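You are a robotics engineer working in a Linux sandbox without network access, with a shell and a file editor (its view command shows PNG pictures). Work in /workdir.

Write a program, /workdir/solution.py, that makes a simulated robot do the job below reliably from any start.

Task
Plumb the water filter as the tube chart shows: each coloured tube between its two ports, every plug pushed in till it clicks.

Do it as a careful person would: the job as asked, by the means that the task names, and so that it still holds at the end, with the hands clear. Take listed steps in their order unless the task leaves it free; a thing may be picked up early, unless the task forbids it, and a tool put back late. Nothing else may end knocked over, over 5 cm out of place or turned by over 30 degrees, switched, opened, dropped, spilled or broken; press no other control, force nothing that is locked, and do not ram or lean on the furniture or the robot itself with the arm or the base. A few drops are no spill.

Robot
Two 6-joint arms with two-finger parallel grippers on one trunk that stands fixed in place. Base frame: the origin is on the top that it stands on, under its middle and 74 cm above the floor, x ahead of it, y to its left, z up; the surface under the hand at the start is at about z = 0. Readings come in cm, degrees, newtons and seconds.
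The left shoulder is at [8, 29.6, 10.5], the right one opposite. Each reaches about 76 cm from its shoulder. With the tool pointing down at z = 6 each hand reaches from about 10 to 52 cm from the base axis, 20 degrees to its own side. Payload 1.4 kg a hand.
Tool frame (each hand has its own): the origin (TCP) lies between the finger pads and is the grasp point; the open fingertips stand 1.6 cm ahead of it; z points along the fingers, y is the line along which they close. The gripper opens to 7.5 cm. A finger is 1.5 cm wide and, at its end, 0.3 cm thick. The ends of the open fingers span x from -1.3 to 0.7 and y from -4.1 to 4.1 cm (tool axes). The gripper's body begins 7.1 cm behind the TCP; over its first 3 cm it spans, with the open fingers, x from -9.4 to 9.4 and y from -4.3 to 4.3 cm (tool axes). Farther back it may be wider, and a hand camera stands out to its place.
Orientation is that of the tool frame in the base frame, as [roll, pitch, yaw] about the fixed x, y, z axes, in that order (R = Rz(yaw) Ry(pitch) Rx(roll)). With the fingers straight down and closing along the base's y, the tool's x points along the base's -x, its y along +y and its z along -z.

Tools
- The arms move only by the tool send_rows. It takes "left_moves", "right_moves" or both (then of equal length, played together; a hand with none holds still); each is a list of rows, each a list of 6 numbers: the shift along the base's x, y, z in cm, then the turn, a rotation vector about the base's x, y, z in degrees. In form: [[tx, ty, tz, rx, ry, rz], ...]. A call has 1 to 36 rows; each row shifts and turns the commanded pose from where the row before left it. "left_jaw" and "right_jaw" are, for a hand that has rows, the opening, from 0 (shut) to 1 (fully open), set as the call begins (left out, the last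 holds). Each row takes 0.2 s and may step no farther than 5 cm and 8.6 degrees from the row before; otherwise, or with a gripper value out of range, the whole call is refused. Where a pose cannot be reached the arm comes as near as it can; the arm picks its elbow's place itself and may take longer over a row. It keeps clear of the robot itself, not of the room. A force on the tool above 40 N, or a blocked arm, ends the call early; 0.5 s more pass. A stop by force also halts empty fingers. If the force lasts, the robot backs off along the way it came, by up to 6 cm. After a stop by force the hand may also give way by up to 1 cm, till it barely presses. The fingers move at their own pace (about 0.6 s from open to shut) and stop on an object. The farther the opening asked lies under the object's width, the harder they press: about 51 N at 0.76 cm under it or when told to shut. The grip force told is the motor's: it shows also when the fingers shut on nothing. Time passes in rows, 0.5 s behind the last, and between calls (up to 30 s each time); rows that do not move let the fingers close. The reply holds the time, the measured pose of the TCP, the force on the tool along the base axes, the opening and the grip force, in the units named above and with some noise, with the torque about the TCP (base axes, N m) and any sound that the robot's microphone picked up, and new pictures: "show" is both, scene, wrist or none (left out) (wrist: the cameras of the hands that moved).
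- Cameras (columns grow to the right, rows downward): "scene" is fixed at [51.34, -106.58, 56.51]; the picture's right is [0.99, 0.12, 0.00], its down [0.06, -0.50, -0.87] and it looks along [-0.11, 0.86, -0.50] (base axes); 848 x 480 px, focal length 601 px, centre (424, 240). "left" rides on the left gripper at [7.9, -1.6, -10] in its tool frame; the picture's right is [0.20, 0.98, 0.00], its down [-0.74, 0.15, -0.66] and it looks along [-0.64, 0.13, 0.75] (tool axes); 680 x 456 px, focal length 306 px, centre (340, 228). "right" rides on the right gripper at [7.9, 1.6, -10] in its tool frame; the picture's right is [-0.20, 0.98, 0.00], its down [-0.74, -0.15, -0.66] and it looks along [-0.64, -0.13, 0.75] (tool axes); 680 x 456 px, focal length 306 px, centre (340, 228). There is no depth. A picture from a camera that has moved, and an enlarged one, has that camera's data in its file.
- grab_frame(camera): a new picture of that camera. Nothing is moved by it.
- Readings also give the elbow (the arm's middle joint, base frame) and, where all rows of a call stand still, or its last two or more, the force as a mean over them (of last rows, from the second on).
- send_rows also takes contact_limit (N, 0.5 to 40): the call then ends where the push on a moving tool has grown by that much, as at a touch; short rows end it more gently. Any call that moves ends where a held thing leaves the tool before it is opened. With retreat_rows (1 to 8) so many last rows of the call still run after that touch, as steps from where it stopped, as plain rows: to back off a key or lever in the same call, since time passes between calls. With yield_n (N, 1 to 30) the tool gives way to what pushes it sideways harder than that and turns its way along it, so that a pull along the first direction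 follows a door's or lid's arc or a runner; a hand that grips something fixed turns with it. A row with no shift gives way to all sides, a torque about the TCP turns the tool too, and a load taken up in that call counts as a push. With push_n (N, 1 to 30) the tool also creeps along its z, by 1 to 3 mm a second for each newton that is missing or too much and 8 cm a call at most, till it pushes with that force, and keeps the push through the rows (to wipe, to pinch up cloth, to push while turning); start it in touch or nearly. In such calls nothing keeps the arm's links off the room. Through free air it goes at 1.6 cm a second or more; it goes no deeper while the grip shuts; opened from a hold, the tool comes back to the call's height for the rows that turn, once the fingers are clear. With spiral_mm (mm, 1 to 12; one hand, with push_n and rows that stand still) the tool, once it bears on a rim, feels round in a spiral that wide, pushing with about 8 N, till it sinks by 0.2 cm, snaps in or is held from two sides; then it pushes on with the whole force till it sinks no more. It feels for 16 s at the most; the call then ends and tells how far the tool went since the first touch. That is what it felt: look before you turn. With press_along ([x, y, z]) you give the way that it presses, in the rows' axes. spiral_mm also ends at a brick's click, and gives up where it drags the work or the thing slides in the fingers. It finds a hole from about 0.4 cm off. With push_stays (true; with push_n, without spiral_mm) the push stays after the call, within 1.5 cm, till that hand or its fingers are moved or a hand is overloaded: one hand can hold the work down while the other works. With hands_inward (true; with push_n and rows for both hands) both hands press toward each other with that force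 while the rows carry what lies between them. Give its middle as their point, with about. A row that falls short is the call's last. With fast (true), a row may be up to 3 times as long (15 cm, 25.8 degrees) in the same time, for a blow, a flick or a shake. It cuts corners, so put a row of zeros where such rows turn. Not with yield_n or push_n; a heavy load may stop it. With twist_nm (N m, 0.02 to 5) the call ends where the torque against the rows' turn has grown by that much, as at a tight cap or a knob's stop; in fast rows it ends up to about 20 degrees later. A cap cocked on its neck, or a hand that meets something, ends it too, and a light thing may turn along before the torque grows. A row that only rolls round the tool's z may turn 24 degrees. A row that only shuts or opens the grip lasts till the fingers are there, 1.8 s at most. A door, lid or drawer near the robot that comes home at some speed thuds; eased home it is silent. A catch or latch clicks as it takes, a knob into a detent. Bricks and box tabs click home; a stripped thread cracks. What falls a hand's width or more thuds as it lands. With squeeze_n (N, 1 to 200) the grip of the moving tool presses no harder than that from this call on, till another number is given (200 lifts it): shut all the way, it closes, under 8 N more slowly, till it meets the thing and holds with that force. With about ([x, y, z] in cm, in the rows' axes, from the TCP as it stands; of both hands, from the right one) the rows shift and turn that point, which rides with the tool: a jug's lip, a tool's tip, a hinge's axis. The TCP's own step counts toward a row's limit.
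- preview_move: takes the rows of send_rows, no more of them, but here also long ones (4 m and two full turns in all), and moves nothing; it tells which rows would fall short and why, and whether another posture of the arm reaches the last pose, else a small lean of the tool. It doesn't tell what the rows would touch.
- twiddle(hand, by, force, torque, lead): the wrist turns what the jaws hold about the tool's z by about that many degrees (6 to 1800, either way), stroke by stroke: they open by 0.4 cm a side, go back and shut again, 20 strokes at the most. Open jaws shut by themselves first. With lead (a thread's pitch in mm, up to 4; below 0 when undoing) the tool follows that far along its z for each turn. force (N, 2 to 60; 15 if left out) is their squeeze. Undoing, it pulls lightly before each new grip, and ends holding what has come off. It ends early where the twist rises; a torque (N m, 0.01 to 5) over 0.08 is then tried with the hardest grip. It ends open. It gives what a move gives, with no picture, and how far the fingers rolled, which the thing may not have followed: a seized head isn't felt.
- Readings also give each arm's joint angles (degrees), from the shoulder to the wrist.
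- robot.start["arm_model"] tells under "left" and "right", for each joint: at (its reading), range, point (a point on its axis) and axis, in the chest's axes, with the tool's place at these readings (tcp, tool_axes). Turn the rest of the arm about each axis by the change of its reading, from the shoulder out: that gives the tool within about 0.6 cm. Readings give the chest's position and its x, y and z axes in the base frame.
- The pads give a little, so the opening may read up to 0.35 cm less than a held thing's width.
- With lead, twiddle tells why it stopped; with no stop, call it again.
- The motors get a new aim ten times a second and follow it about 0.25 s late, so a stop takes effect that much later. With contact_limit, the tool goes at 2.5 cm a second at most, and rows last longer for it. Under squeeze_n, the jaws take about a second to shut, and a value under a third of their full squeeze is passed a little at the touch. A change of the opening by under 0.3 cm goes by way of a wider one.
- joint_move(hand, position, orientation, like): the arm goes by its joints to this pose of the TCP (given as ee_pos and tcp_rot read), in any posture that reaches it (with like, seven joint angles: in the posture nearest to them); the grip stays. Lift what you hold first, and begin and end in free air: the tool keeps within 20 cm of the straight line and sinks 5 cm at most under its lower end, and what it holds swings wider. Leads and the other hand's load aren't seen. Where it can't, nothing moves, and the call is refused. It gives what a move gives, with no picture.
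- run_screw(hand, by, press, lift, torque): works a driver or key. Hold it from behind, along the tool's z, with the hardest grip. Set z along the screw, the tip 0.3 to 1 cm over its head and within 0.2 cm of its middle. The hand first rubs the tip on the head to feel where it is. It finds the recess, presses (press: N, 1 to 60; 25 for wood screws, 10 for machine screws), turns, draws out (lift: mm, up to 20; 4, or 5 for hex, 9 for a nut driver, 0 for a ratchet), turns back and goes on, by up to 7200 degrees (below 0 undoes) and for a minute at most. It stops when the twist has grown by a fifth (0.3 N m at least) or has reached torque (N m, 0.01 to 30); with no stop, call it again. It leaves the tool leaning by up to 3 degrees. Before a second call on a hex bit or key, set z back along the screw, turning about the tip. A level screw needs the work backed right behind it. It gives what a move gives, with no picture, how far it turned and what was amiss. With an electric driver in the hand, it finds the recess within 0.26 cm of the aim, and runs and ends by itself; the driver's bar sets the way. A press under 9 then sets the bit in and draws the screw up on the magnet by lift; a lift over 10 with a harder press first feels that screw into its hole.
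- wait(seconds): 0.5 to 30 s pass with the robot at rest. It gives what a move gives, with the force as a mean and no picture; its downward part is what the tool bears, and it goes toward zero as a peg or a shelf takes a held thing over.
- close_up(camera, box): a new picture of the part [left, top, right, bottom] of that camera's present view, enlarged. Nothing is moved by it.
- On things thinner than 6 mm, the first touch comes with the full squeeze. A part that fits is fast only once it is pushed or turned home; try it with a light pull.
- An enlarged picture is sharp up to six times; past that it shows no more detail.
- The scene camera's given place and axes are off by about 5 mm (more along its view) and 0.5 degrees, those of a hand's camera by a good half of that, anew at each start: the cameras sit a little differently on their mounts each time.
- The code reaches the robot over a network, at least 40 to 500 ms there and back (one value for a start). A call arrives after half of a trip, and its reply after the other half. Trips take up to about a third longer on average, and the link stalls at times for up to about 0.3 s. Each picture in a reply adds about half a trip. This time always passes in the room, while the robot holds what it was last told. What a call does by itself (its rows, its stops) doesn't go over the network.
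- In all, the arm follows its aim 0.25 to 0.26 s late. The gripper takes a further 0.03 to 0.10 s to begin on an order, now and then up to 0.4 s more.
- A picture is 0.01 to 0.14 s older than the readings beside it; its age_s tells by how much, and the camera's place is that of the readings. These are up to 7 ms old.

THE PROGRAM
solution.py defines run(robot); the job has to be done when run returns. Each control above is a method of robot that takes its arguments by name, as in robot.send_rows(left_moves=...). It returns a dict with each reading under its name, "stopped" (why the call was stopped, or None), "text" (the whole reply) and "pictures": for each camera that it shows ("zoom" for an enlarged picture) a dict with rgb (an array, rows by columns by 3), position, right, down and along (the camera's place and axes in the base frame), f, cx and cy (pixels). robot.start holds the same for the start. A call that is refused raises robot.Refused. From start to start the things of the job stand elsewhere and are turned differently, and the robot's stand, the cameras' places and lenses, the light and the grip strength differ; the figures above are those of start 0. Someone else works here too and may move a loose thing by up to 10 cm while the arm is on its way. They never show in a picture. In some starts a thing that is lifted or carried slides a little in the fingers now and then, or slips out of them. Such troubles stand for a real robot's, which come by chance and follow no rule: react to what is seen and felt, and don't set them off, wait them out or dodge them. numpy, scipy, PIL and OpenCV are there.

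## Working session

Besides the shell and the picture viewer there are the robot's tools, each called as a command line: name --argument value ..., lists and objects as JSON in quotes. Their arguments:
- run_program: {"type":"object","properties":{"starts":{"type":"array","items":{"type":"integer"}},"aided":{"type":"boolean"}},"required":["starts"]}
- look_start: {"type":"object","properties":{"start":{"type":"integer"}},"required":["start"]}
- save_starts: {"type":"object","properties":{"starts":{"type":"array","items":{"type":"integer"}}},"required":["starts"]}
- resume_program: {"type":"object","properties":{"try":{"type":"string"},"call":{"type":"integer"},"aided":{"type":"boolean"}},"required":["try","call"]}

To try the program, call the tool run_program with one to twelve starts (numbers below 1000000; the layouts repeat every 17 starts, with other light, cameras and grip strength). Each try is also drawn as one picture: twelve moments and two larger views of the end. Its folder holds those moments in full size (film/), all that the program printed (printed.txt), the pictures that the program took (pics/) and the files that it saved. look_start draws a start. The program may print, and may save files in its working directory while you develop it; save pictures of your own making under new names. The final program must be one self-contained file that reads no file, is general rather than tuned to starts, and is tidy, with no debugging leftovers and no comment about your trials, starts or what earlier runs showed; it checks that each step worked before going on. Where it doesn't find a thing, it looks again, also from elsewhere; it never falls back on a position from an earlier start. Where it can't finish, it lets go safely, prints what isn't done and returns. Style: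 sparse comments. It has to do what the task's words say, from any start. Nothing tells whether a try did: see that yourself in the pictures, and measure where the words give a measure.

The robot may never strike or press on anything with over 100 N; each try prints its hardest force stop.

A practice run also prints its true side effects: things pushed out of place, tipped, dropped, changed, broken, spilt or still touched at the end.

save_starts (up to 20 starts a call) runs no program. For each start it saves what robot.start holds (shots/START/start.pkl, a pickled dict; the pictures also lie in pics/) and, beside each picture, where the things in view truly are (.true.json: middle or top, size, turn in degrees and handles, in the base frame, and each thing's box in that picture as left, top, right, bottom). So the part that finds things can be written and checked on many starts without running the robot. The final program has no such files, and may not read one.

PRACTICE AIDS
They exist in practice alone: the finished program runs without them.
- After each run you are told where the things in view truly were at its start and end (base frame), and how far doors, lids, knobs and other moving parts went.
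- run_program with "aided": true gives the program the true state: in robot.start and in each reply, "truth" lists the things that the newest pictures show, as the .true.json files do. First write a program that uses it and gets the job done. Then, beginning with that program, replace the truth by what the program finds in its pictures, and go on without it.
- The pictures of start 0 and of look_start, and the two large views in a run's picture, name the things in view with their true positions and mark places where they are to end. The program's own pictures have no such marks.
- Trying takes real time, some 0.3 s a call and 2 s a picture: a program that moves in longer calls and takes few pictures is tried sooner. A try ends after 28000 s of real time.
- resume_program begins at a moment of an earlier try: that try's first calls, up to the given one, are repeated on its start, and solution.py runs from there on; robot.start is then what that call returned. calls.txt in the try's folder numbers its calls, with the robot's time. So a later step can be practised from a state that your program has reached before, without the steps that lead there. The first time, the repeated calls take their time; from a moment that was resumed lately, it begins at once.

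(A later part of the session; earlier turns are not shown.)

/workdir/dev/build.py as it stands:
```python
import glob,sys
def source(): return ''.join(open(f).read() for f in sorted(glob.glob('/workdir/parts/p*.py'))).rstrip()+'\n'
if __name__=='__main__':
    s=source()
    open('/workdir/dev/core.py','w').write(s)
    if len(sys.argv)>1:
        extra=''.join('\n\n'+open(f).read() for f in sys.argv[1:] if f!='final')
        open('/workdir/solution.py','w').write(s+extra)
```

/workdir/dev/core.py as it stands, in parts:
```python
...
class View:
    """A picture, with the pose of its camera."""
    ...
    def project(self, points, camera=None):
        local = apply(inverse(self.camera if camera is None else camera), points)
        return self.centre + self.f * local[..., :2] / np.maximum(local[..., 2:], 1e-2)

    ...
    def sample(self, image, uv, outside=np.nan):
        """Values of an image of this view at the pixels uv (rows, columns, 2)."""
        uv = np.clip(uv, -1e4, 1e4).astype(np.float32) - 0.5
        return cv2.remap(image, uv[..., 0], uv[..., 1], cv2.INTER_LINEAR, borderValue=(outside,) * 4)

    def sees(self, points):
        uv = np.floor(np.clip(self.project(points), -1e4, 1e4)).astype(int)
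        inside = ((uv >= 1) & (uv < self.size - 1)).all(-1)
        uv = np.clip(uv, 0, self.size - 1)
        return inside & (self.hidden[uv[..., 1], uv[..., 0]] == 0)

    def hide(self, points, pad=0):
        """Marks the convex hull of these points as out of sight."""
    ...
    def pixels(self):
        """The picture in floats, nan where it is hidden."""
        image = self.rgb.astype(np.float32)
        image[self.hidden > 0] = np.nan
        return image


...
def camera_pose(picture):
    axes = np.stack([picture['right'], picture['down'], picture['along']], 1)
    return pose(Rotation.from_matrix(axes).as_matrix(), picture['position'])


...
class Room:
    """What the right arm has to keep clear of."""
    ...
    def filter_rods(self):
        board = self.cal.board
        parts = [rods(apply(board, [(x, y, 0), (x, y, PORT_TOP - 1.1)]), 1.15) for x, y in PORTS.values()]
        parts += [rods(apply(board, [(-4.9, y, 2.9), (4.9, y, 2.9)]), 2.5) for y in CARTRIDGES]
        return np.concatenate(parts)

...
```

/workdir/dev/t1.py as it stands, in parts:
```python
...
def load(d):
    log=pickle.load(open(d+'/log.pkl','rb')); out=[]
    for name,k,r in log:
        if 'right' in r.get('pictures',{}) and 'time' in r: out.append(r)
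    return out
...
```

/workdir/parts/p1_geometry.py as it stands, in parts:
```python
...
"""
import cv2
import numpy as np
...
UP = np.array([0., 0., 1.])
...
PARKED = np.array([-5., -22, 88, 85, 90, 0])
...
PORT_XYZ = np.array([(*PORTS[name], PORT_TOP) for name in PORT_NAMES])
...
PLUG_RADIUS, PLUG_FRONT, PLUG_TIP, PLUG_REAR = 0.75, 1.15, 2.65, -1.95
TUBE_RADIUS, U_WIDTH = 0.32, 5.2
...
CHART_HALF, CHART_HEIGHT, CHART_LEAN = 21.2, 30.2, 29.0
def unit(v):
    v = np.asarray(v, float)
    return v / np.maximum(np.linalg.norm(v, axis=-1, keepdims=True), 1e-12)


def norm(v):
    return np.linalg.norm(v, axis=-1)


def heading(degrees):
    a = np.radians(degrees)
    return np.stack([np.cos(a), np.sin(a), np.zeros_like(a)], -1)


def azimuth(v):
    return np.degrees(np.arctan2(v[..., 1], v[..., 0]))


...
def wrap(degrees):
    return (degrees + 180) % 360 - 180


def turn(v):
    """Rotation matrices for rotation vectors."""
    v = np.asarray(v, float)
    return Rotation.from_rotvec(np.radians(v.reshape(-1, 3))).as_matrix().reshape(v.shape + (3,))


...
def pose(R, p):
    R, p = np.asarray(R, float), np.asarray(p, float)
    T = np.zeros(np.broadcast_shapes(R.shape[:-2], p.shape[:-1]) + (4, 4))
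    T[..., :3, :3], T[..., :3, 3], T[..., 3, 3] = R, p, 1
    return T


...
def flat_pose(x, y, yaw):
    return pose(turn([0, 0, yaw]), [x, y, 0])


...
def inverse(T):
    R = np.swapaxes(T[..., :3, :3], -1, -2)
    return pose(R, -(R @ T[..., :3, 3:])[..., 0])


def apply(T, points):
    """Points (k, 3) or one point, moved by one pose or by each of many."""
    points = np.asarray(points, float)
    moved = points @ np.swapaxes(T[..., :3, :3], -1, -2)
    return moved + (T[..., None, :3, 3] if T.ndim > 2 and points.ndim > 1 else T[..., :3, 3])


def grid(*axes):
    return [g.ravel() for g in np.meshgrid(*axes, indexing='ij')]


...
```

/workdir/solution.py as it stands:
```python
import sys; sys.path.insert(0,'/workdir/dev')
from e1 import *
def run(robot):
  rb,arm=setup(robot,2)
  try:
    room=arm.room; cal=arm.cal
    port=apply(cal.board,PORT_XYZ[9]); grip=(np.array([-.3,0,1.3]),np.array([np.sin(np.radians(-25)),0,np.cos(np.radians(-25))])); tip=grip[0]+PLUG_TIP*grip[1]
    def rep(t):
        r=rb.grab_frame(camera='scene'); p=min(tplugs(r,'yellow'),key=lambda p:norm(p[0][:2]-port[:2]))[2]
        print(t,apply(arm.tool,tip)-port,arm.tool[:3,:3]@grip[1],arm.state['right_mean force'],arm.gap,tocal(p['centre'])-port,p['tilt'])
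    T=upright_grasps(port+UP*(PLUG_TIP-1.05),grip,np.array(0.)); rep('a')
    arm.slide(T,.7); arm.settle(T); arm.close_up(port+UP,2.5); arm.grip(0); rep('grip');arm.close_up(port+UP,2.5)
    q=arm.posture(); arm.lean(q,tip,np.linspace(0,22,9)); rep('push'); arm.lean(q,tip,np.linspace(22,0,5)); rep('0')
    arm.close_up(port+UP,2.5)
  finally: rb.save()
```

View /workdir/pics/a.png

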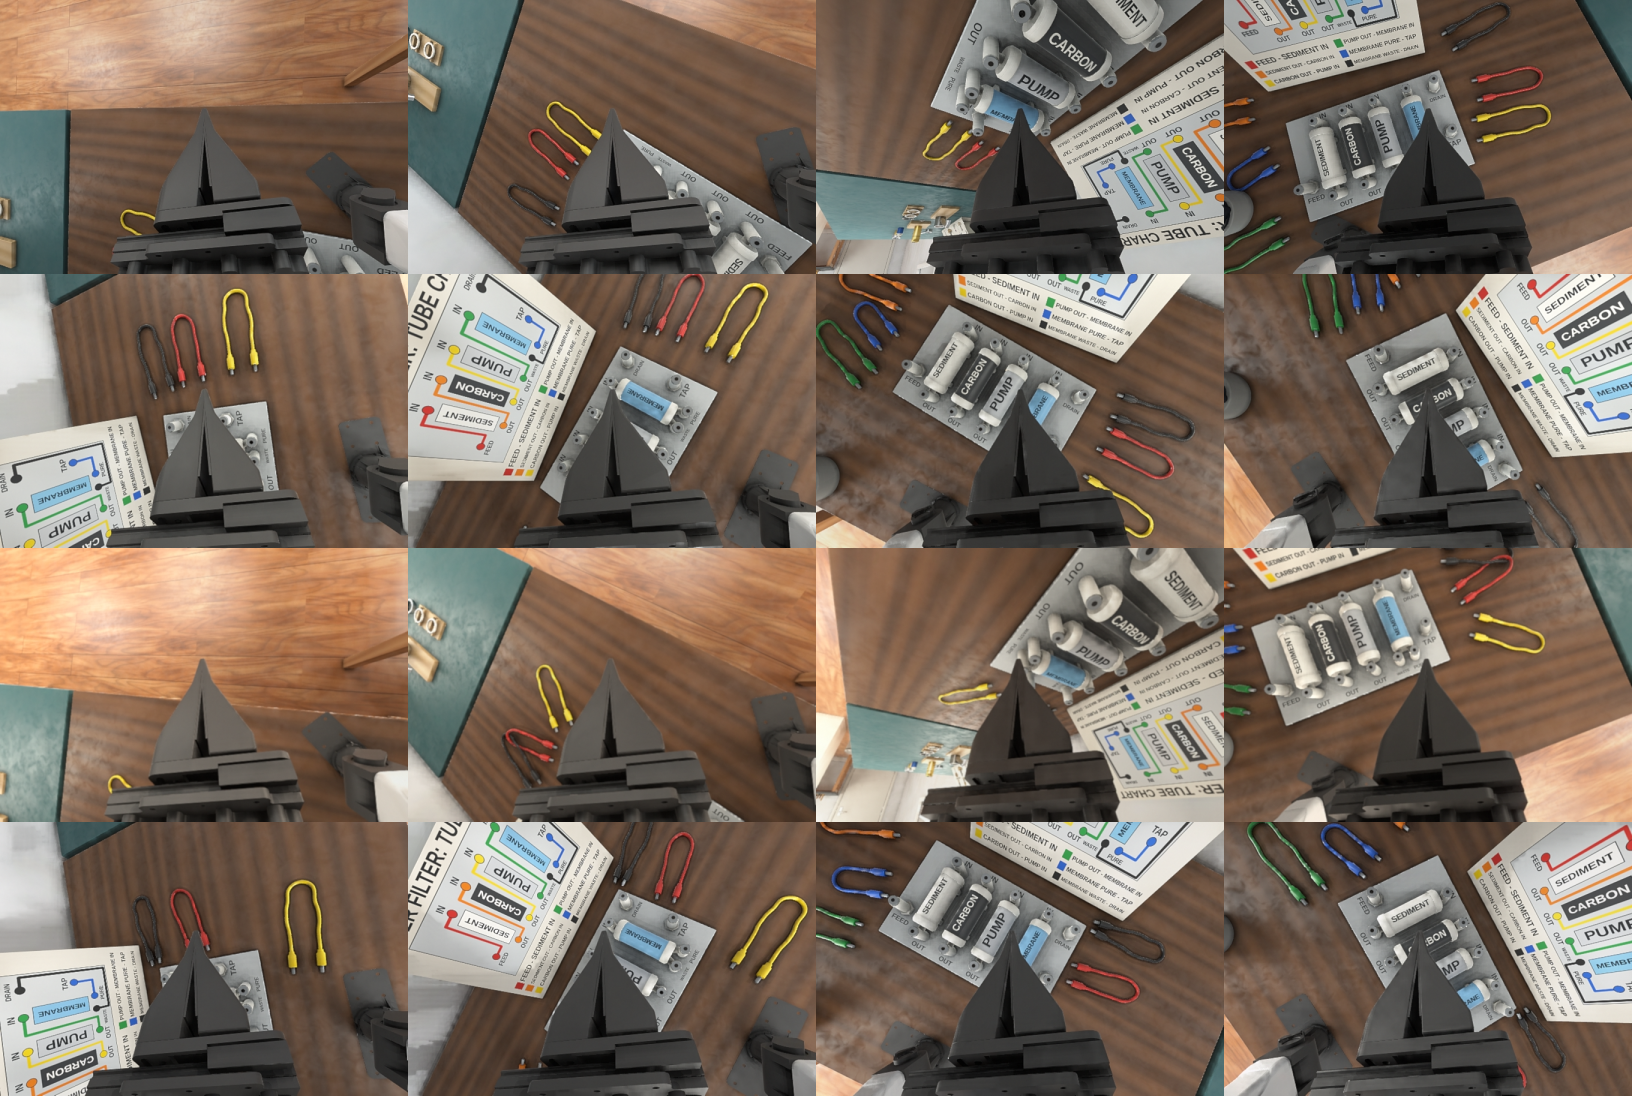

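```bash
cd /workdir; cat > parts/p5_sight.py <<'E'
# Hue, its tolerance, and the saturations from which on a colour counts a little and fully
HUES = {'red': (3, 20, 0.25, 0.55), 'orange': (25, 18, 0.45, 0.72), 'yellow': (51, 22, 0.2, 0.6),
        'green': (130, 55, 0.1, 0.38), 'blue': (224, 22, 0.25, 0.6)}
COLOURS = [*HUES, 'black']
RING = heading(np.arange(0, 360, 45.))[:, :2]


def ramp(value, low, high):
    return np.clip((value - low) / (high - low), 0, 1)


def plate_colour(views, board):
    rim = [(x, y, 0.5) for x in np.linspace(-12, 12, 13) for y in (-20, 20)]
    rim = apply(board, rim + [(x, y, 0.5) for x in (-12.1, 12.1) for y in np.linspace(-20, 20, 13)])
    seen = np.concatenate([view.sample(view.pixels(), view.project(rim)[None])[0] for view in views])
    seen = seen[np.isfinite(seen).all(1)]
    return np.median(seen[seen.sum(1) >= np.median(seen.sum(1))], 0)


def tint(view, colour, white):
    """The view's picture in four layers: how much each pixel looks like a colour, and its balanced rgb."""
    rgb = cv2.GaussianBlur(view.rgb.astype(np.float32), (0, 0), np.clip(view.f / 700, 0.6, 2)) / np.float32(white)
    hue, saturation, value = cv2.split(cv2.cvtColor(rgb, cv2.COLOR_RGB2HSV))
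    if colour == 'black':
        like = np.clip(1.15 - np.hypot(saturation / 0.42, np.maximum(value - 0.4, 0) / 0.45), 0, 1)
    else:
        middle, tolerance, weak, full = HUES[colour]
        like = (ramp(abs(wrap(hue - middle)), tolerance, 0.4 * tolerance) * ramp(saturation, weak, full)
                * ramp(value, 0.12, 0.3))
    layers = np.dstack([like, rgb]).astype(np.float32)
    layers[view.hidden > 0] = np.nan
    return layers


def plug_outline(eye, middle, axis):
    """Points on the outlines of plugs as seen from an eye, their outward normals and their weights."""
    toward = eye - middle
    height = (toward * axis).sum(-1, keepdims=True)
    radial = toward - height * axis
    far = norm(radial)[:, None]
    u, v = unit(radial)[:, None], np.cross(axis, unit(radial))[:, None]
    graze = np.arccos(PLUG_RADIUS / np.maximum(far, PLUG_RADIUS))
    side_on = far / norm(toward)[:, None]
    flank = np.tile(np.r_[np.linspace(-0.95, 0.95, 5), -1.72], (len(middle), 2))
    arc = np.linspace(-0.85, 0.85, 8)
    facing, behind = graze * arc, np.pi + (np.pi - graze) * arc
    phi = np.c_[graze * np.repeat([-1, 1], 6), np.where(height > PLUG_FRONT, behind, facing),
                np.where(height < -PLUG_FRONT, behind, facing)]
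    along = np.c_[flank, np.full_like(facing, PLUG_FRONT), np.full_like(facing, -PLUG_FRONT - 0.03)]
    radius = np.where(along < -1.5, 0.46, PLUG_RADIUS)
    out = np.cos(phi)[..., None] * u + np.sin(phi)[..., None] * v
    points = middle[:, None] + along[..., None] * axis[:, None] + radius[..., None] * out
    tangent = np.cross(axis[:, None], out)
    tangent[:, :12] = axis[:, None]
    normal = unit(np.cross(tangent, points - eye))
    normal *= np.sign((normal * (points - middle[:, None])).sum(-1, keepdims=True))
    weight = np.ones_like(phi)
    weight[:, :12] = np.where(flank < -1.5, ramp(side_on, 0.72, 0.85), side_on)
    weight[:, 20:] = 1 - ramp(side_on, 0.25, 0.5) * np.maximum(abs(np.sin(phi[:, 20:])) < 0.7, ramp(side_on, 0.6, 0.8))
    return points, normal, weight


def plug_match(shots, middle, axis, blur):
    """How well plugs at these poses fit each of the tinted views (about 1 at best)."""
    scores = []
    for view, layers in shots:
        eye = view.camera[:3, 3]
        points, normal, weight = plug_outline(eye, middle, axis)
        pixel = norm(middle.mean(0) - eye) / view.f
        edge = 0
        for depth in (max(blur, 1.6 * pixel), max(0.4 * blur, 0.8 * pixel)):
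            inner, outer = (view.sample(layers, view.project(points + k * depth * normal)) for k in (-1, 1))
            step = np.minimum(abs(inner - outer)[..., 1:].max(-1) / 0.25, 1)
            edge = edge + np.nan_to_num(0.35 * (inner - outer)[..., 0] + 0.15 * step * (0.3 + 0.7 * inner[..., 0]), nan=0.1)
        spine = middle[:, None] + np.array([-3.2, -2.6, -2.0, -1.0, 0, 0.8, 2.1, 2.5])[:, None] * axis[:, None]
        like = np.nan_to_num(view.sample(layers, view.project(spine))[..., 0], nan=0.4)
        side_on = ramp(norm(np.cross(unit(eye - middle), axis)), 0.3, 0.6)
        scores.append(0.8 * (edge * weight).sum(1) / weight.sum(1) + 0.1 * like[:, 3:6].mean(1)
                      + 0.15 * side_on * (like[:, :3].mean(1) - like[:, 6:].mean(1)))
    return np.array(scores)


def fit_plug(shots, middle, axis, spread, frame=np.eye(3), pull=0.0):
    """The best plug near a guess, within a spread of shifts and turns in a frame; and its match in each view."""
    rng = np.random.default_rng(1)
    mean, cover = np.zeros(6), np.eye(6)

    def placed(v):
        return middle + (v * spread)[:, :3] @ frame.T, turn((v * spread)[:, 3:] @ frame.T) @ axis

    for blur in (0.4, 0.3, 0.25, 0.2, 0.15, 0.12, 0.1, 0.08, 0.07, 0.06):
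        v = rng.multivariate_normal(mean, cover, 200)
        score = plug_match(shots, *placed(v), blur).mean(0) - pull * (v * v).sum(1)
        elite = v[np.argsort(-score)[:24]]
        mean, cover = elite.mean(0), 0.15 * cover + (elite - mean).T @ (elite - mean) / 20
    middle, axis = placed(mean[None])
    return middle[0], axis[0], plug_match(shots, middle, axis, 0.25)[:, 0]


def likeness_at(shots, points):
    """Each view's likeness at the points (rows, columns, 3); nan where it doesn't see them."""
    return np.array([view.sample(layers[..., 0], view.project(points)) for view, layers in shots])


def average(values, axis=0):
    return np.nansum(values, axis) / (np.isfinite(values).sum(axis) + 0.1)


def plug_spots(shots, points, count, combine):
    """Those of the points (rows, columns, 3) where the colour is as thick as a plug and no thicker."""
    points = points[combine(likeness_at(shots, points)) > 0.35]
    points = points[::1 + len(points) // 30000]
    if not len(points):
        return []
    thick = []
    for view, layers in shots:
        uv, scale = view.project(points), view.f / norm(points - view.camera[:3, 3])[:, None, None]
        core, around = (view.sample(layers[..., 0], uv[:, None] + r * scale * RING) for r in (0.55, 1.5))
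        thick.append(np.sort(core, 1)[:, :4].mean(1) + 0 * core.sum(1) - np.sort(np.nan_to_num(around, nan=0.4), 1)[:, :5].mean(1))
    thick, spots = combine(np.array(thick)), []
    while len(spots) < count and thick.max() > 0.12:
        spots.append(points[thick.argmax()])
        thick[norm(points - spots[-1]) < 1.2] = 0
    return spots


def distinct(found, least):
    plugs = []
    for middle, axis, score in sorted(found, key=lambda plug: -plug[2]):
        if score > least and all(norm(middle - other[0]) > 1.3 for other in plugs):
            plugs.append((middle, axis, score))
    return plugs[:2]


def table_grid(centre, reach, step, height):
    x, y = np.meshgrid(*[np.arange(-reach, reach, step)] * 2, indexing='ij')
    return np.stack([x + centre[0], y + centre[1], np.full_like(x, height)], -1)


def lying_plugs(shots, centre, reach, least=0.33):
    """The one or two plugs that lie on the table, as (middle, axis, match)."""
    found = []
    for spot in plug_spots(shots, table_grid(centre, reach, 0.3, PLUG_RADIUS), 6, average):
        near = sorted((s for s in shots if s[0].sees(spot)), key=lambda s: norm(s[0].camera[:3, 3] - spot))[:3]
        if near:
            yaw, along = grid(np.arange(0, 360, 12.), [-0.7, 0, 0.7])
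            middles = spot + along[:, None] * heading(yaw)
            k = plug_match(near, middles, heading(yaw), 0.35).mean(0).argmax()
            middle, axis, match = fit_plug(near, middles[k], heading(yaw[k]), [0.3, 0.3, 0, 0, 0, 8])
            found.append((middle, axis, match.mean()))
    return distinct(found, least)


def raised_plugs(shots, centre, reach, taken, least=0.33):
    """The plugs near a point, in any pose, that all the views show, other than one that is taken."""
    space = np.concatenate([table_grid(centre, reach, 0.35, z) for z in np.arange(0.75, centre[2] + 7, 0.35)])
    found, rng = [], np.random.default_rng(2)
    for spot in plug_spots(shots, space, 6, lambda v: np.sort(np.nan_to_num(v, nan=0.2), 0)[-2:][0]):
        if taken is None or norm(spot - taken) > 1.4:
            axes = unit(rng.normal(size=(900, 3)))
            middles = spot + rng.uniform(-0.8, 0.8, (900, 1)) * axes
            k = plug_match(shots, middles, axes, 0.35).mean(0).argmax()
            middle, axis, match = fit_plug(shots, middles[k], axes[k], [0.3, 0.3, 0.3, 8, 8, 8])
            if taken is None or norm(middle - taken) > 1.3:
                found.append((middle, axis, np.sort(match)[-2:][0]))
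    return distinct(found, least)


def tube_trace(shots, plugs):
    """Points, a centimetre or so apart, on the lying tube that starts at these plugs."""
    points = table_grid(plugs[0][0], 22, 0.25, TUBE_RADIUS + 0.1)
    like = average(likeness_at(shots, points)).astype(np.float32)
    ridge = like - cv2.morphologyEx(like, cv2.MORPH_OPEN, np.ones((11, 11))) > 0.3
    parts = ndimage.label(ndimage.binary_dilation(ridge, iterations=2))[0]
    own = parts[np.min([norm(points - middle + 2 * axis) for middle, axis, _ in plugs], 0) < 1]
    points = points[ridge & np.isin(parts, own[own > 0])]
    return points[np.unique(np.round(points / 1.2), axis=0, return_index=True)[1]]


def chart_points(u, w):
    lean = np.radians(CHART_LEAN)
    return np.stack([w * np.sin(lean), u, 0.2 + w * np.cos(lean)], -1)


def read_chart(views, board, white):
    """The chart's pose and the two ports that it gives each colour; or None."""
    dots = chart_points(0.78 * PORT_XYZ[:, 1], 0.69 * PORT_XYZ[:, 0] + 18.06)
    patch = chart_points(*(0.4 * np.r_[[[0, 0]], RING[::2]]).T) - chart_points(*np.zeros(2))
    spots = (dots[:, None] + patch).reshape(-1, 3)
    shots = [[(view, tint(view, colour, white)[..., :1].copy()) for view in views] for colour in COLOURS]

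    def colours(places):
        points = apply(board @ pose(turn(places[:, 2:] * UP), places * [1, 1, 0]), spots)
        seen = np.array([average(likeness_at(s, points)) for s in shots])
        return seen.reshape(len(COLOURS), len(places), 12, -1).mean(3)

    def score(places):
        like = colours(places)
        return like.max(0).mean(1) + np.sort(like, 2)[..., -2:].mean((0, 2))

    places = np.stack(grid(np.arange(12, 28, 0.8), np.arange(-15, 10, 0.8), np.arange(-9, 10, 3.)), 1)
    for size in (1, 0.4):
        places = places[score(places).argmax()] + size * np.stack(grid(*[np.linspace(-1, 1, 7)] * 3), 1) * [0.6, 0.6, 2]
    best = places[score(places).argmax()]
    like = colours(best[None])[:, 0]
    ports = {colour: np.flatnonzero(like.argmax(0) == k) for k, colour in enumerate(COLOURS)}
    if like.max(0).min() < 0.3 or any(len(pair) != 2 for pair in ports.values()):
        return None
    return board @ flat_pose(*best), ports


def table_view(view, room):
    """A copy of a view with the filter, the chart and the robot hidden."""
    view = copy.copy(view)
    view.hidden = view.hidden.copy()
    board = room.cal.board
    view.hide(apply(board, np.stack(grid([-12.5, 12.5], [-20.5, 20.5], [0, 0.5]), 1)))
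    for row in np.concatenate([room.filter_rods(), room.robot]):
        ball = row[6] * unit(np.stack(grid(*[[-1, -0.4, 0.4, 1]] * 3), 1))
        view.hide(np.r_[row[:3] + ball, row[3:6] + ball])
    if room.chart is not None:
        face = chart_points(*grid([-CHART_HALF, CHART_HALF], np.linspace(0, CHART_HEIGHT, 9)))
        view.hide(apply(room.chart, face), 2)
    return view


E
sed -i 's/^import cv2$/import copy\n\nimport cv2/' parts/p1_geometry.py
cd dev; python3 build.py; cat > c4.py <<'E'
from t1 import *
VS,TR=pickle.load(open('views.pkl','rb'))
ims=[]; W={}
for s in (list(map(int,sys.argv[1:])) or sorted(VS)):
    cal,vs,dl=VS[s]; t=time.time(); white=plate_colour(vs,cal.board); room=Room(cal,PARKED)
    front=[v for v in vs if apply(inverse(cal.board),v.camera[:3,3])[0]<15]
    r=read_chart(front,cal.board,white); t1=time.time()-t
    if r is None: print(s,'no chart'); room.chart=cal.board@flat_pose(18,-4,0)
    else:
        room.chart=r[0]; L=inverse(cal.board)@r[0]; print(s,white,'chart',L[:2,3],'%.1f'%azimuth(L[:3,0]),' '.join(str(p) for p in r[1].values()),'%.1fs'%t1,end=' | ')
    tv=[table_view(v,room) for v in vs]; st=.22; t=time.time()
    x,y=np.meshgrid(np.arange(85,-20,-st),np.arange(30,-85,-st),indexing='ij'); P=np.stack([x,y,0*x+.75],-1)
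    im=average(np.array([v.sample(v.pixels(),v.project(P)) for v in tv])).astype(np.uint8)[...,::-1].copy()
    p=lambda X:(int((30-X[1])/st),int((85-X[0])/st)); W[s]=(white,room.chart,{})
    for c in COLOURS:
        shots=[(v,tint(v,c,white)) for v in tv]; pl=lying_plugs(shots,cal.board[:3,3],52); print(c[:3],' '.join('%.2f'%k[2] for k in pl),end=' ')
        tr=tube_trace(shots,pl) if pl else []; W[s][2][c]=(pl,tr)
        for X in tr: cv2.circle(im,p(X),1,(255,255,0),-1)
        for m,a,sc in pl: cv2.circle(im,p(m),2,(255,255,255),-1); cv2.line(im,p(m),p(m+4*a),(255,0,255),1)
    print('%.1fs'%(time.time()-t)); ims.append(im)
pickle.dump(W,open('world.pkl','wb'))
ims+=[ims[0]*0]*(-len(ims)%4)
cv2.imwrite('../pics/a.png',np.vstack([np.hstack(ims[k:k+4]) for k in range(0,len(ims),4)]))
E
python3 c4.py
```

```text
0 [162.83 166.91 165.69] chart [20.68  2.2 ] -5.3 [ 0 11] [ 1 10] [2 9] [3 8] [5 6] [4 7] 2.6s | red 0.71 0.66 ora 0.56 0.53 yel 0.76 0.75 gre 0.86 0.85 blu 0.94 0.87 bla 0.64 0.63 8.2s
1 [166.18 179.39 190.09] chart [18.52  2.6 ] 10.3 [ 0 11] [ 1 10] [2 9] [3 8] [5 6] [4 7] 2.1s | red 0.68 0.64 ora 0.71 0.54 yel 0.78 0.77 gre 0.80 0.75 blu 0.83 0.82 bla 0.59 0.57 8.5s
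2 [180.58 185.58 178.  ] chart [20.32  7.6 ] -0.9 [ 0 11] [ 1 10] [2 9] [3 8] [5 6] [4 7] 1.6s | red 0.68 0.60 ora 0.67 0.50 yel 0.62 0.62 gre 0.88 0.84 blu 0.87 0.82 bla 0.55 0.55 13.2s
3 [199.94 196.65 186.98] chart [20.6  -1.68] 4.9 [ 0 11] [ 1 10] [2 9] [3 8] [5 6] [4 7] 2.9s | red 0.70 0.56 ora 0.68 0.66 yel 0.69 0.68 gre 0.84 0.84 blu 0.91 0.91 bla 0.62 0.60 12.3s
5 [180.34 182.82 179.13] chart [18.  -0.6] 8.1 [ 0 11] [ 1 10] [2 9] [3 8] [5 6] [4 7] 2.4s | red 0.67 0.67 ora 0.54 0.53 yel 0.72 0.71 gre 0.90 0.89 blu 0.87 0.76 bla 0.58 0.56 12.6s
6 [167.12 177.42 188.46] chart [16.12 -2.4 ] -4.7 [ 0 11] [ 1 10] [2 9] [3 8] [5 6] [4 7] 2.6s | red 0.71 0.57 ora 0.72 0.53 yel 0.72 0.70 gre 0.86 0.86 blu 0.92 0.89 bla 0.51 0.50 11.2s
9 [187.55 184.38 176.1 ] chart [20.08 -7.2 ] -1.3 [ 0 11] [ 1 10] [2 9] [3 8] [5 6] [4 7] 3.7s | red 0.71 0.70 ora 0.61 0.58 yel 0.75 0.73 gre 0.87 0.83 blu 0.87 0.87 bla 0.60 0.59 13.0s
10 [160.95 165.47 166.51] chart [17.28  0.12] -1.7 [ 0 11] [ 1 10] [2 9] [3 8] [5 6] [4 7] 2.3s | red 0.66 0.66 ora 0.72 0.58 yel 0.85 0.78 gre 0.85 0.84 blu 0.85 0.82 bla 0.62 0.59 12.2s
11 [163.4  166.74 168.21] chart [16.2 -3.8] -0.3 [ 0 11] [ 1 10] [2 9] [3 8] [5 6] [4 7] 2.2s | red 0.68 0.58 ora 0.59 0.56 yel 0.75 0.68 gre 0.81 0.80 blu 0.89 0.88 bla 0.55 0.54 10.1s
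12 [171.08 174.3  173.92] chart [17.92 -6.68] 1.8 [ 0 11] [ 1 10] [2 9] [3 8] [5 6] [4 7] 2.3s | red 0.70 0.61 ora 0.70 0.62 yel 0.66 0.57 gre 0.79 0.70 blu 0.91 0.83 bla 0.57 0.57 12.0s
13 [176.66 178.64 175.  ] chart [16.8  -0.88] -1.8 [ 0 11] [ 1 10] [2 9] [3 8] [5 6] [4 7] 2.6s | red 0.62 0.59 ora 0.68 0.62 yel 0.72 0.69 gre 0.79 0.78 blu 0.90 0.86 bla 0.57 0.56 12.0s
```

View /workdir/pics/a.png

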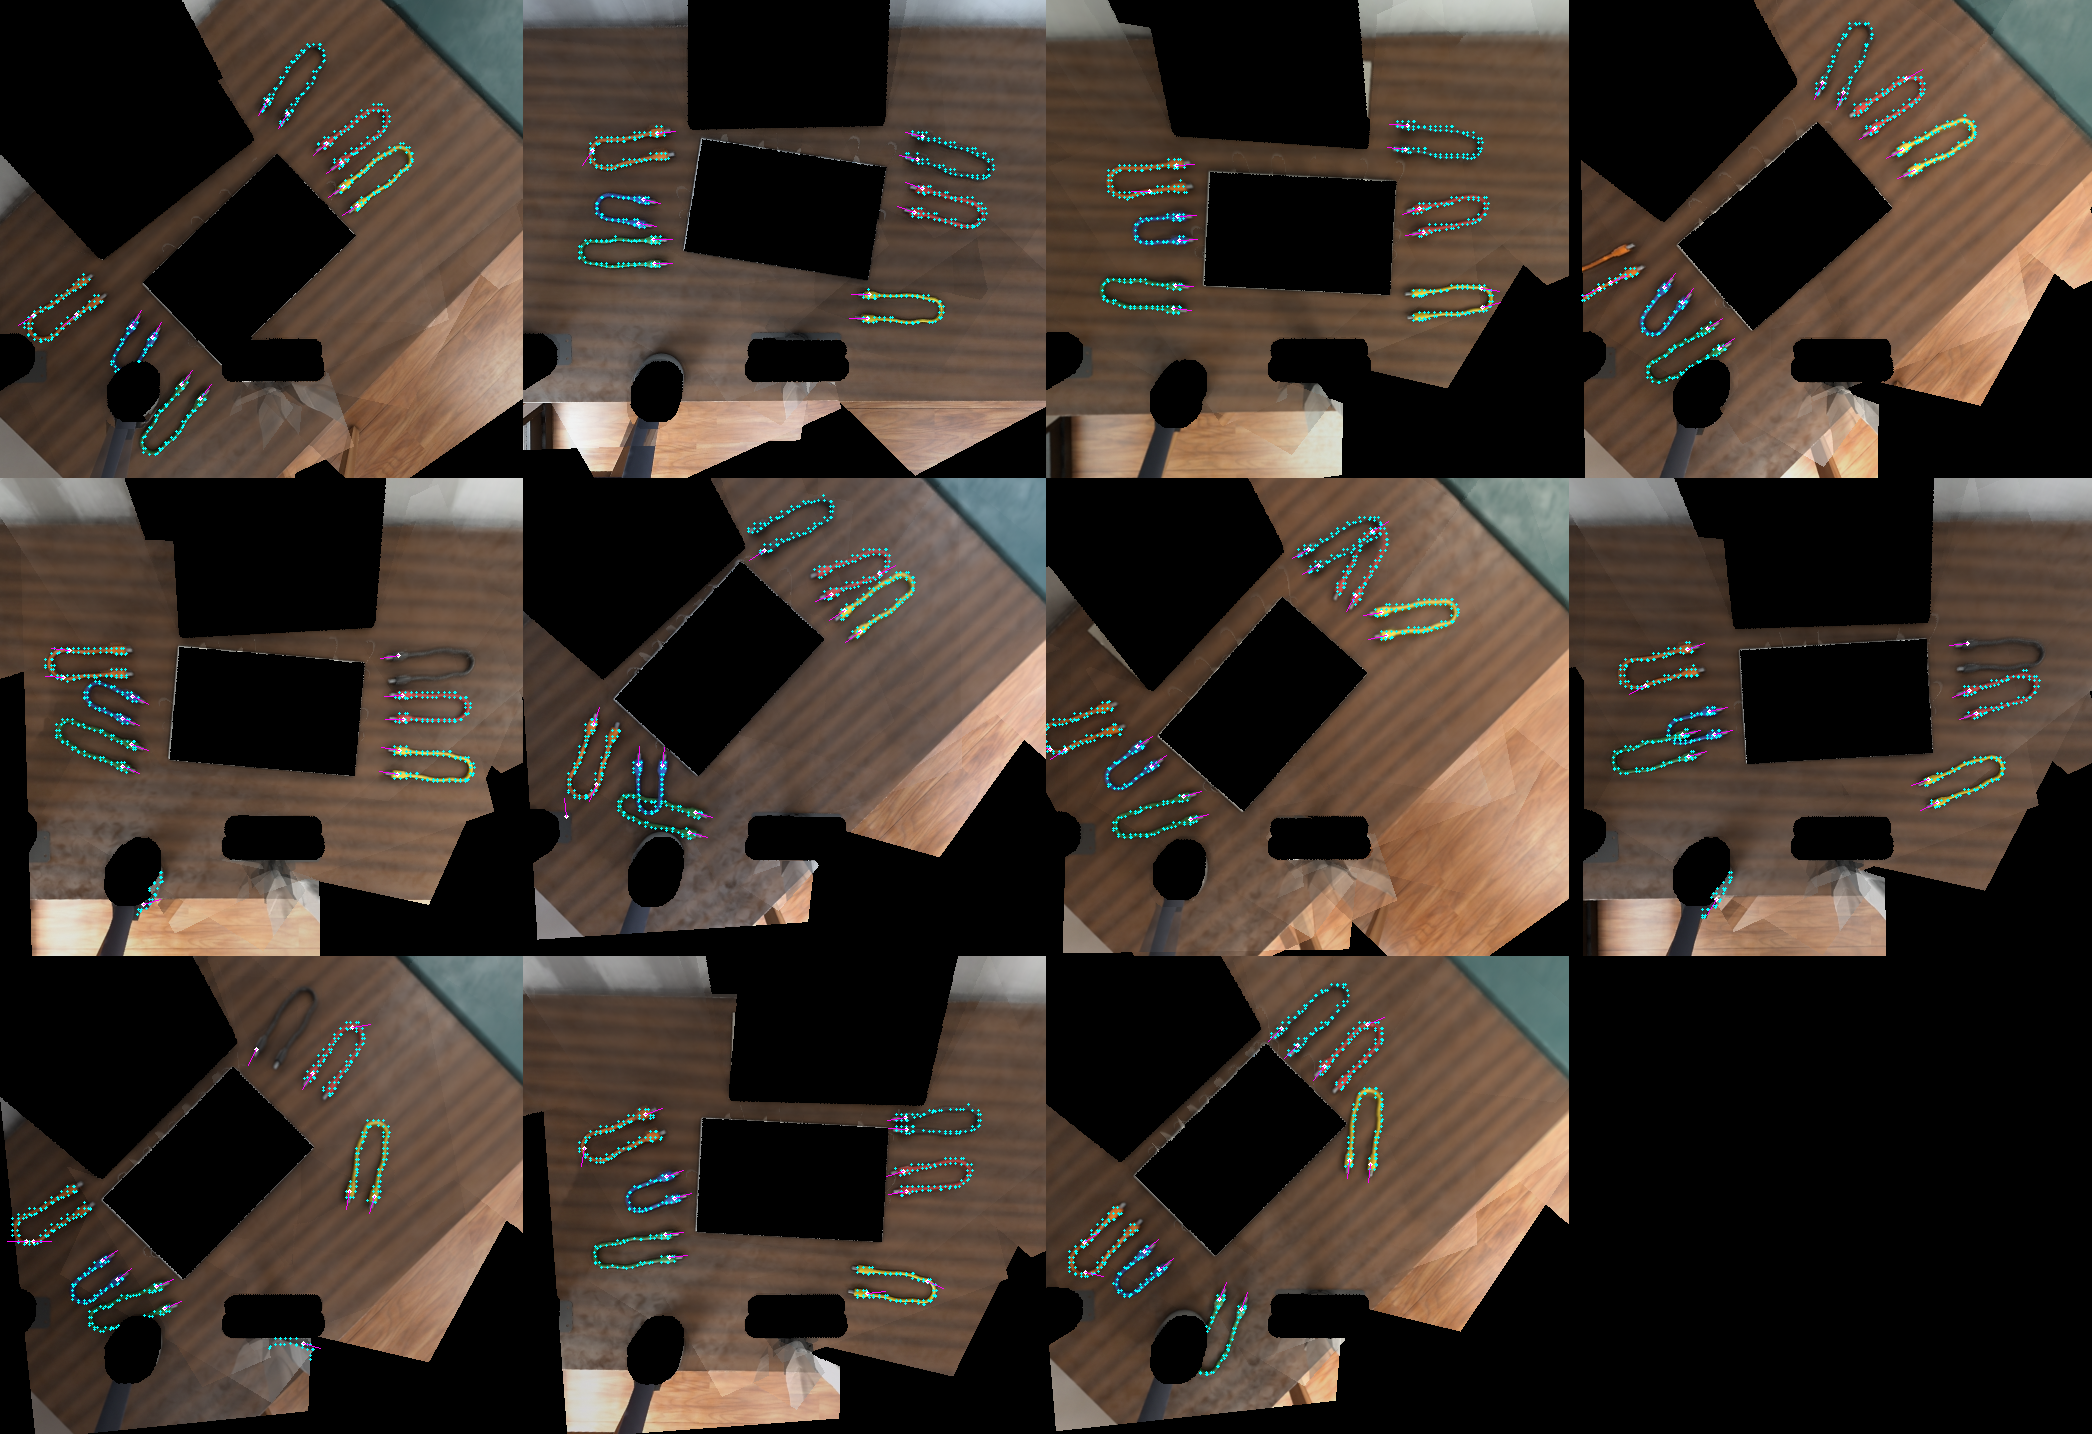

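```bash
cd /workdir/dev; cat > c5.py <<'E'
from t1 import *
VS,TR=pickle.load(open('views.pkl','rb')); W=pickle.load(open('world.pkl','rb'))
rows=[]
for s,c in ((0,'orange'),(2,'yellow'),(13,'red'),(5,'black'),(12,'orange')):
    cal,vs,dl=VS[s]; white,chart,P=W[s]; tr=P[c][1]; m=tr.mean(0) if c!='black' else P[c][0][0][0]
    vs=sorted([v for v in vs if v.sees(m)],key=lambda v:norm(v.camera[:3,3]-m))[:3]; row=[]
    G=table_grid(m,12,.09,.6)
    for v in vs:
        L=np.nan_to_num(v.sample(tint(v,c,white),v.project(G))); row+=[L[...,1:]*190,np.repeat(L[...,:1],3,2)*255]
    row+=[row[0]*0]*(6-len(row)); rows.append(np.hstack(row))
cv2.imwrite('../pics/a.png',np.clip(np.vstack(rows),0,255)[...,::-1])
E
python3 c5.py
```

```text
[ WARN:0@1.921] global loadsave.cpp:1063 imwrite_ Unsupported depth image for selected encoder is fallbacked to CV_8U.
```

View /workdir/pics/a.png

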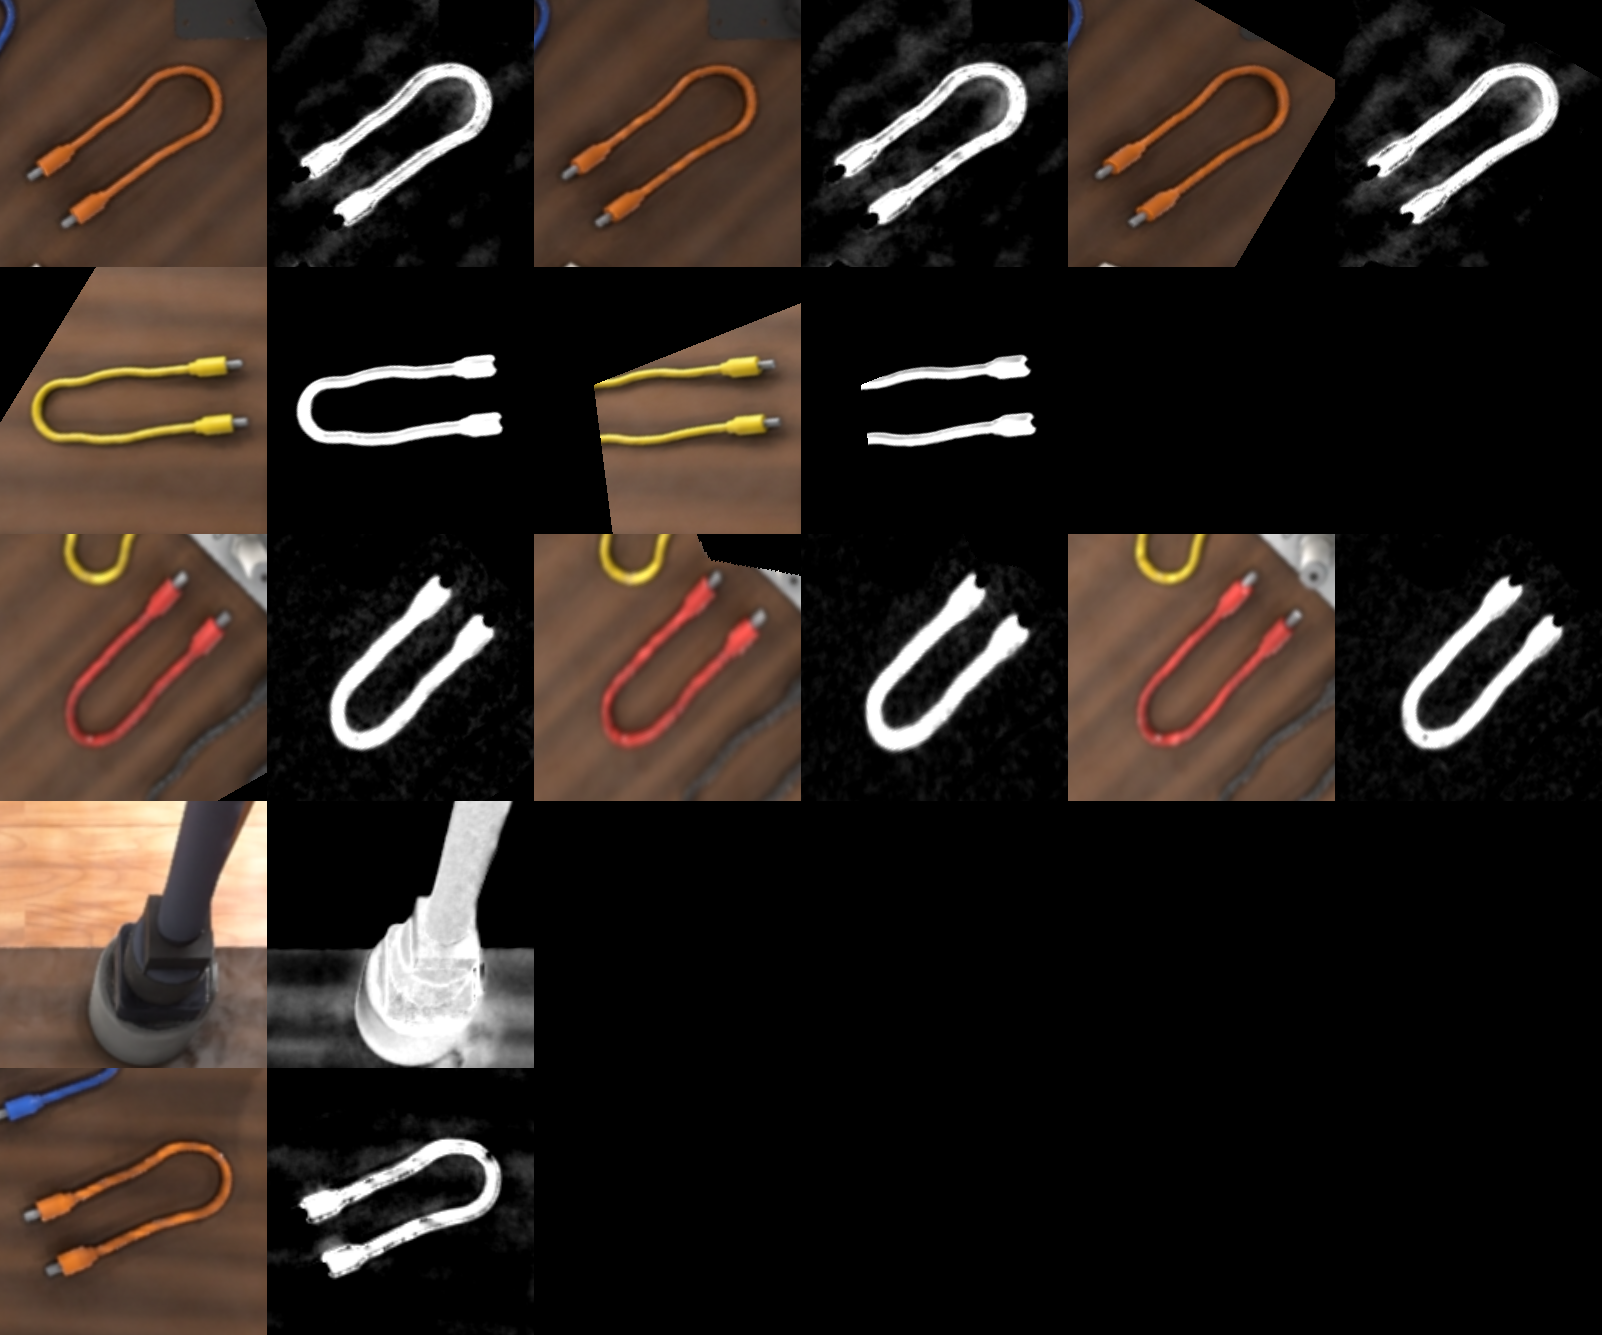

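```bash
cd /workdir; python3 - <<'E'
import re
p='parts/p5_sight.py'; s=open(p).read()
s=s.replace("""# Hue, its tolerance, and the saturations from which on a colour counts a little and fully
HUES = {'red': (3, 20, 0.25, 0.55), 'orange': (25, 18, 0.45, 0.72), 'yellow': (51, 22, 0.2, 0.6),
        'green': (130, 55, 0.1, 0.38), 'blue': (224, 22, 0.25, 0.6)}""","""# Hue and its tolerance, least saturation, and the chroma from which on a colour counts a little and fully
HUES = {'red': (3, 20, 0.25, 0.2, 0.6), 'orange': (25, 18, 0.45, 0.27, 0.65), 'yellow': (51, 22, 0.2, 0.18, 0.7),
        'green': (130, 55, 0.1, 0.05, 0.32), 'blue': (224, 22, 0.25, 0.1, 0.5)}""")
s=s.replace("""        middle, tolerance, weak, full = HUES[colour]
        like = (ramp(abs(wrap(hue - middle)), tolerance, 0.4 * tolerance) * ramp(saturation, weak, full)
                * ramp(value, 0.12, 0.3))""","""        middle, tolerance, pale, weak, full = HUES[colour]
        like = (ramp(abs(wrap(hue - middle)), tolerance, 0.4 * tolerance) * ramp(saturation, pale, pale + 0.18)
                * ramp(saturation * value, weak, full))""")
s=s.replace("""        like = np.nan_to_num(view.sample(layers, view.project(spine))[..., 0], nan=0.4)
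        side_on = ramp(norm(np.cross(unit(eye - middle), axis)), 0.3, 0.6)
        scores.append(0.8 * (edge * weight).sum(1) / weight.sum(1) + 0.1 * like[:, 3:6].mean(1)
                      + 0.15 * side_on * (like[:, :3].mean(1) - like[:, 6:].mean(1)))""","""        seen = view.sample(layers, view.project(spine))
        like, stem = np.nan_to_num(seen[..., 0], nan=0.4), seen[:, 6:, 1:]
        grey = np.nan_to_num(ramp(np.ptp(stem, axis=2), 0.16, 0.06) * ramp(stem.mean(2), 0.4, 0.6), nan=0.3)
        side_on = ramp(norm(np.cross(unit(eye - middle), axis)), 0.3, 0.6)
        scores.append(0.7 * (edge * weight).sum(1) / weight.sum(1) + 0.1 * like[:, 3:6].mean(1)
                      + 0.12 * side_on * (like[:, :3].mean(1) + (grey - like[:, 6:]).mean(1)))""")
s=s.replace("[-3.2, -2.6, -2.0, -1.0, 0, 0.8, 2.1, 2.5]","[-3.2, -2.6, -2.0, -1.0, 0, 0.8, 1.9, 2.35]")
s=s.replace("np.arange(12, 28, 0.8), np.arange(-15, 10, 0.8), np.arange(-9, 10, 3.)","np.arange(12, 28, 0.8), np.arange(-15, 15, 0.8), np.arange(-15, 16, 3.)")
open(p,'w').write(s)
E
cd dev; python3 build.py; cat > c6.py <<'E'
from t1 import *
VS,TR=pickle.load(open('views.pkl','rb')); ims=[]
for s in (1,5,0,13):
    cal,vs,dl=VS[s]
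    m=np.array([0,0,8.]); c=[v for v in vs if v.sees(m) and v.sees(m-8*UP)][-1:]
    pic=pickle.load(open(f'../shots/{s}/start.pkl','rb'))['pictures']['scene']; c.append(View(pic,camera_pose(pic)))
    for v in c:
        k=v.f/norm(m-v.camera[:3,3]); z=14/k; u=v.project(m)
        M=np.array([[z,0,200-z*(u[0]-.5)],[0,z,220-z*(u[1]-.5)]]); im=cv2.warpAffine(v.rgb,M,(400,440))
        for h,r in ((0,5),(4,5),(12,4),(25,2)):
            P=(v.project(heading(np.arange(0,360,15.))*r+h*UP)-u)*z+[200,220]; cv2.polylines(im,[P.astype(np.int32)],True,(255,0,255),1)
        ims.append(im)
ims+=[ims[0]*0]*(-len(ims)%4)
cv2.imwrite('../pics/a.png',np.vstack([np.hstack(ims[k:k+4]) for k in range(0,len(ims),4)])[...,::-1])
E
python3 c6.py
```

```text
(no output)
```

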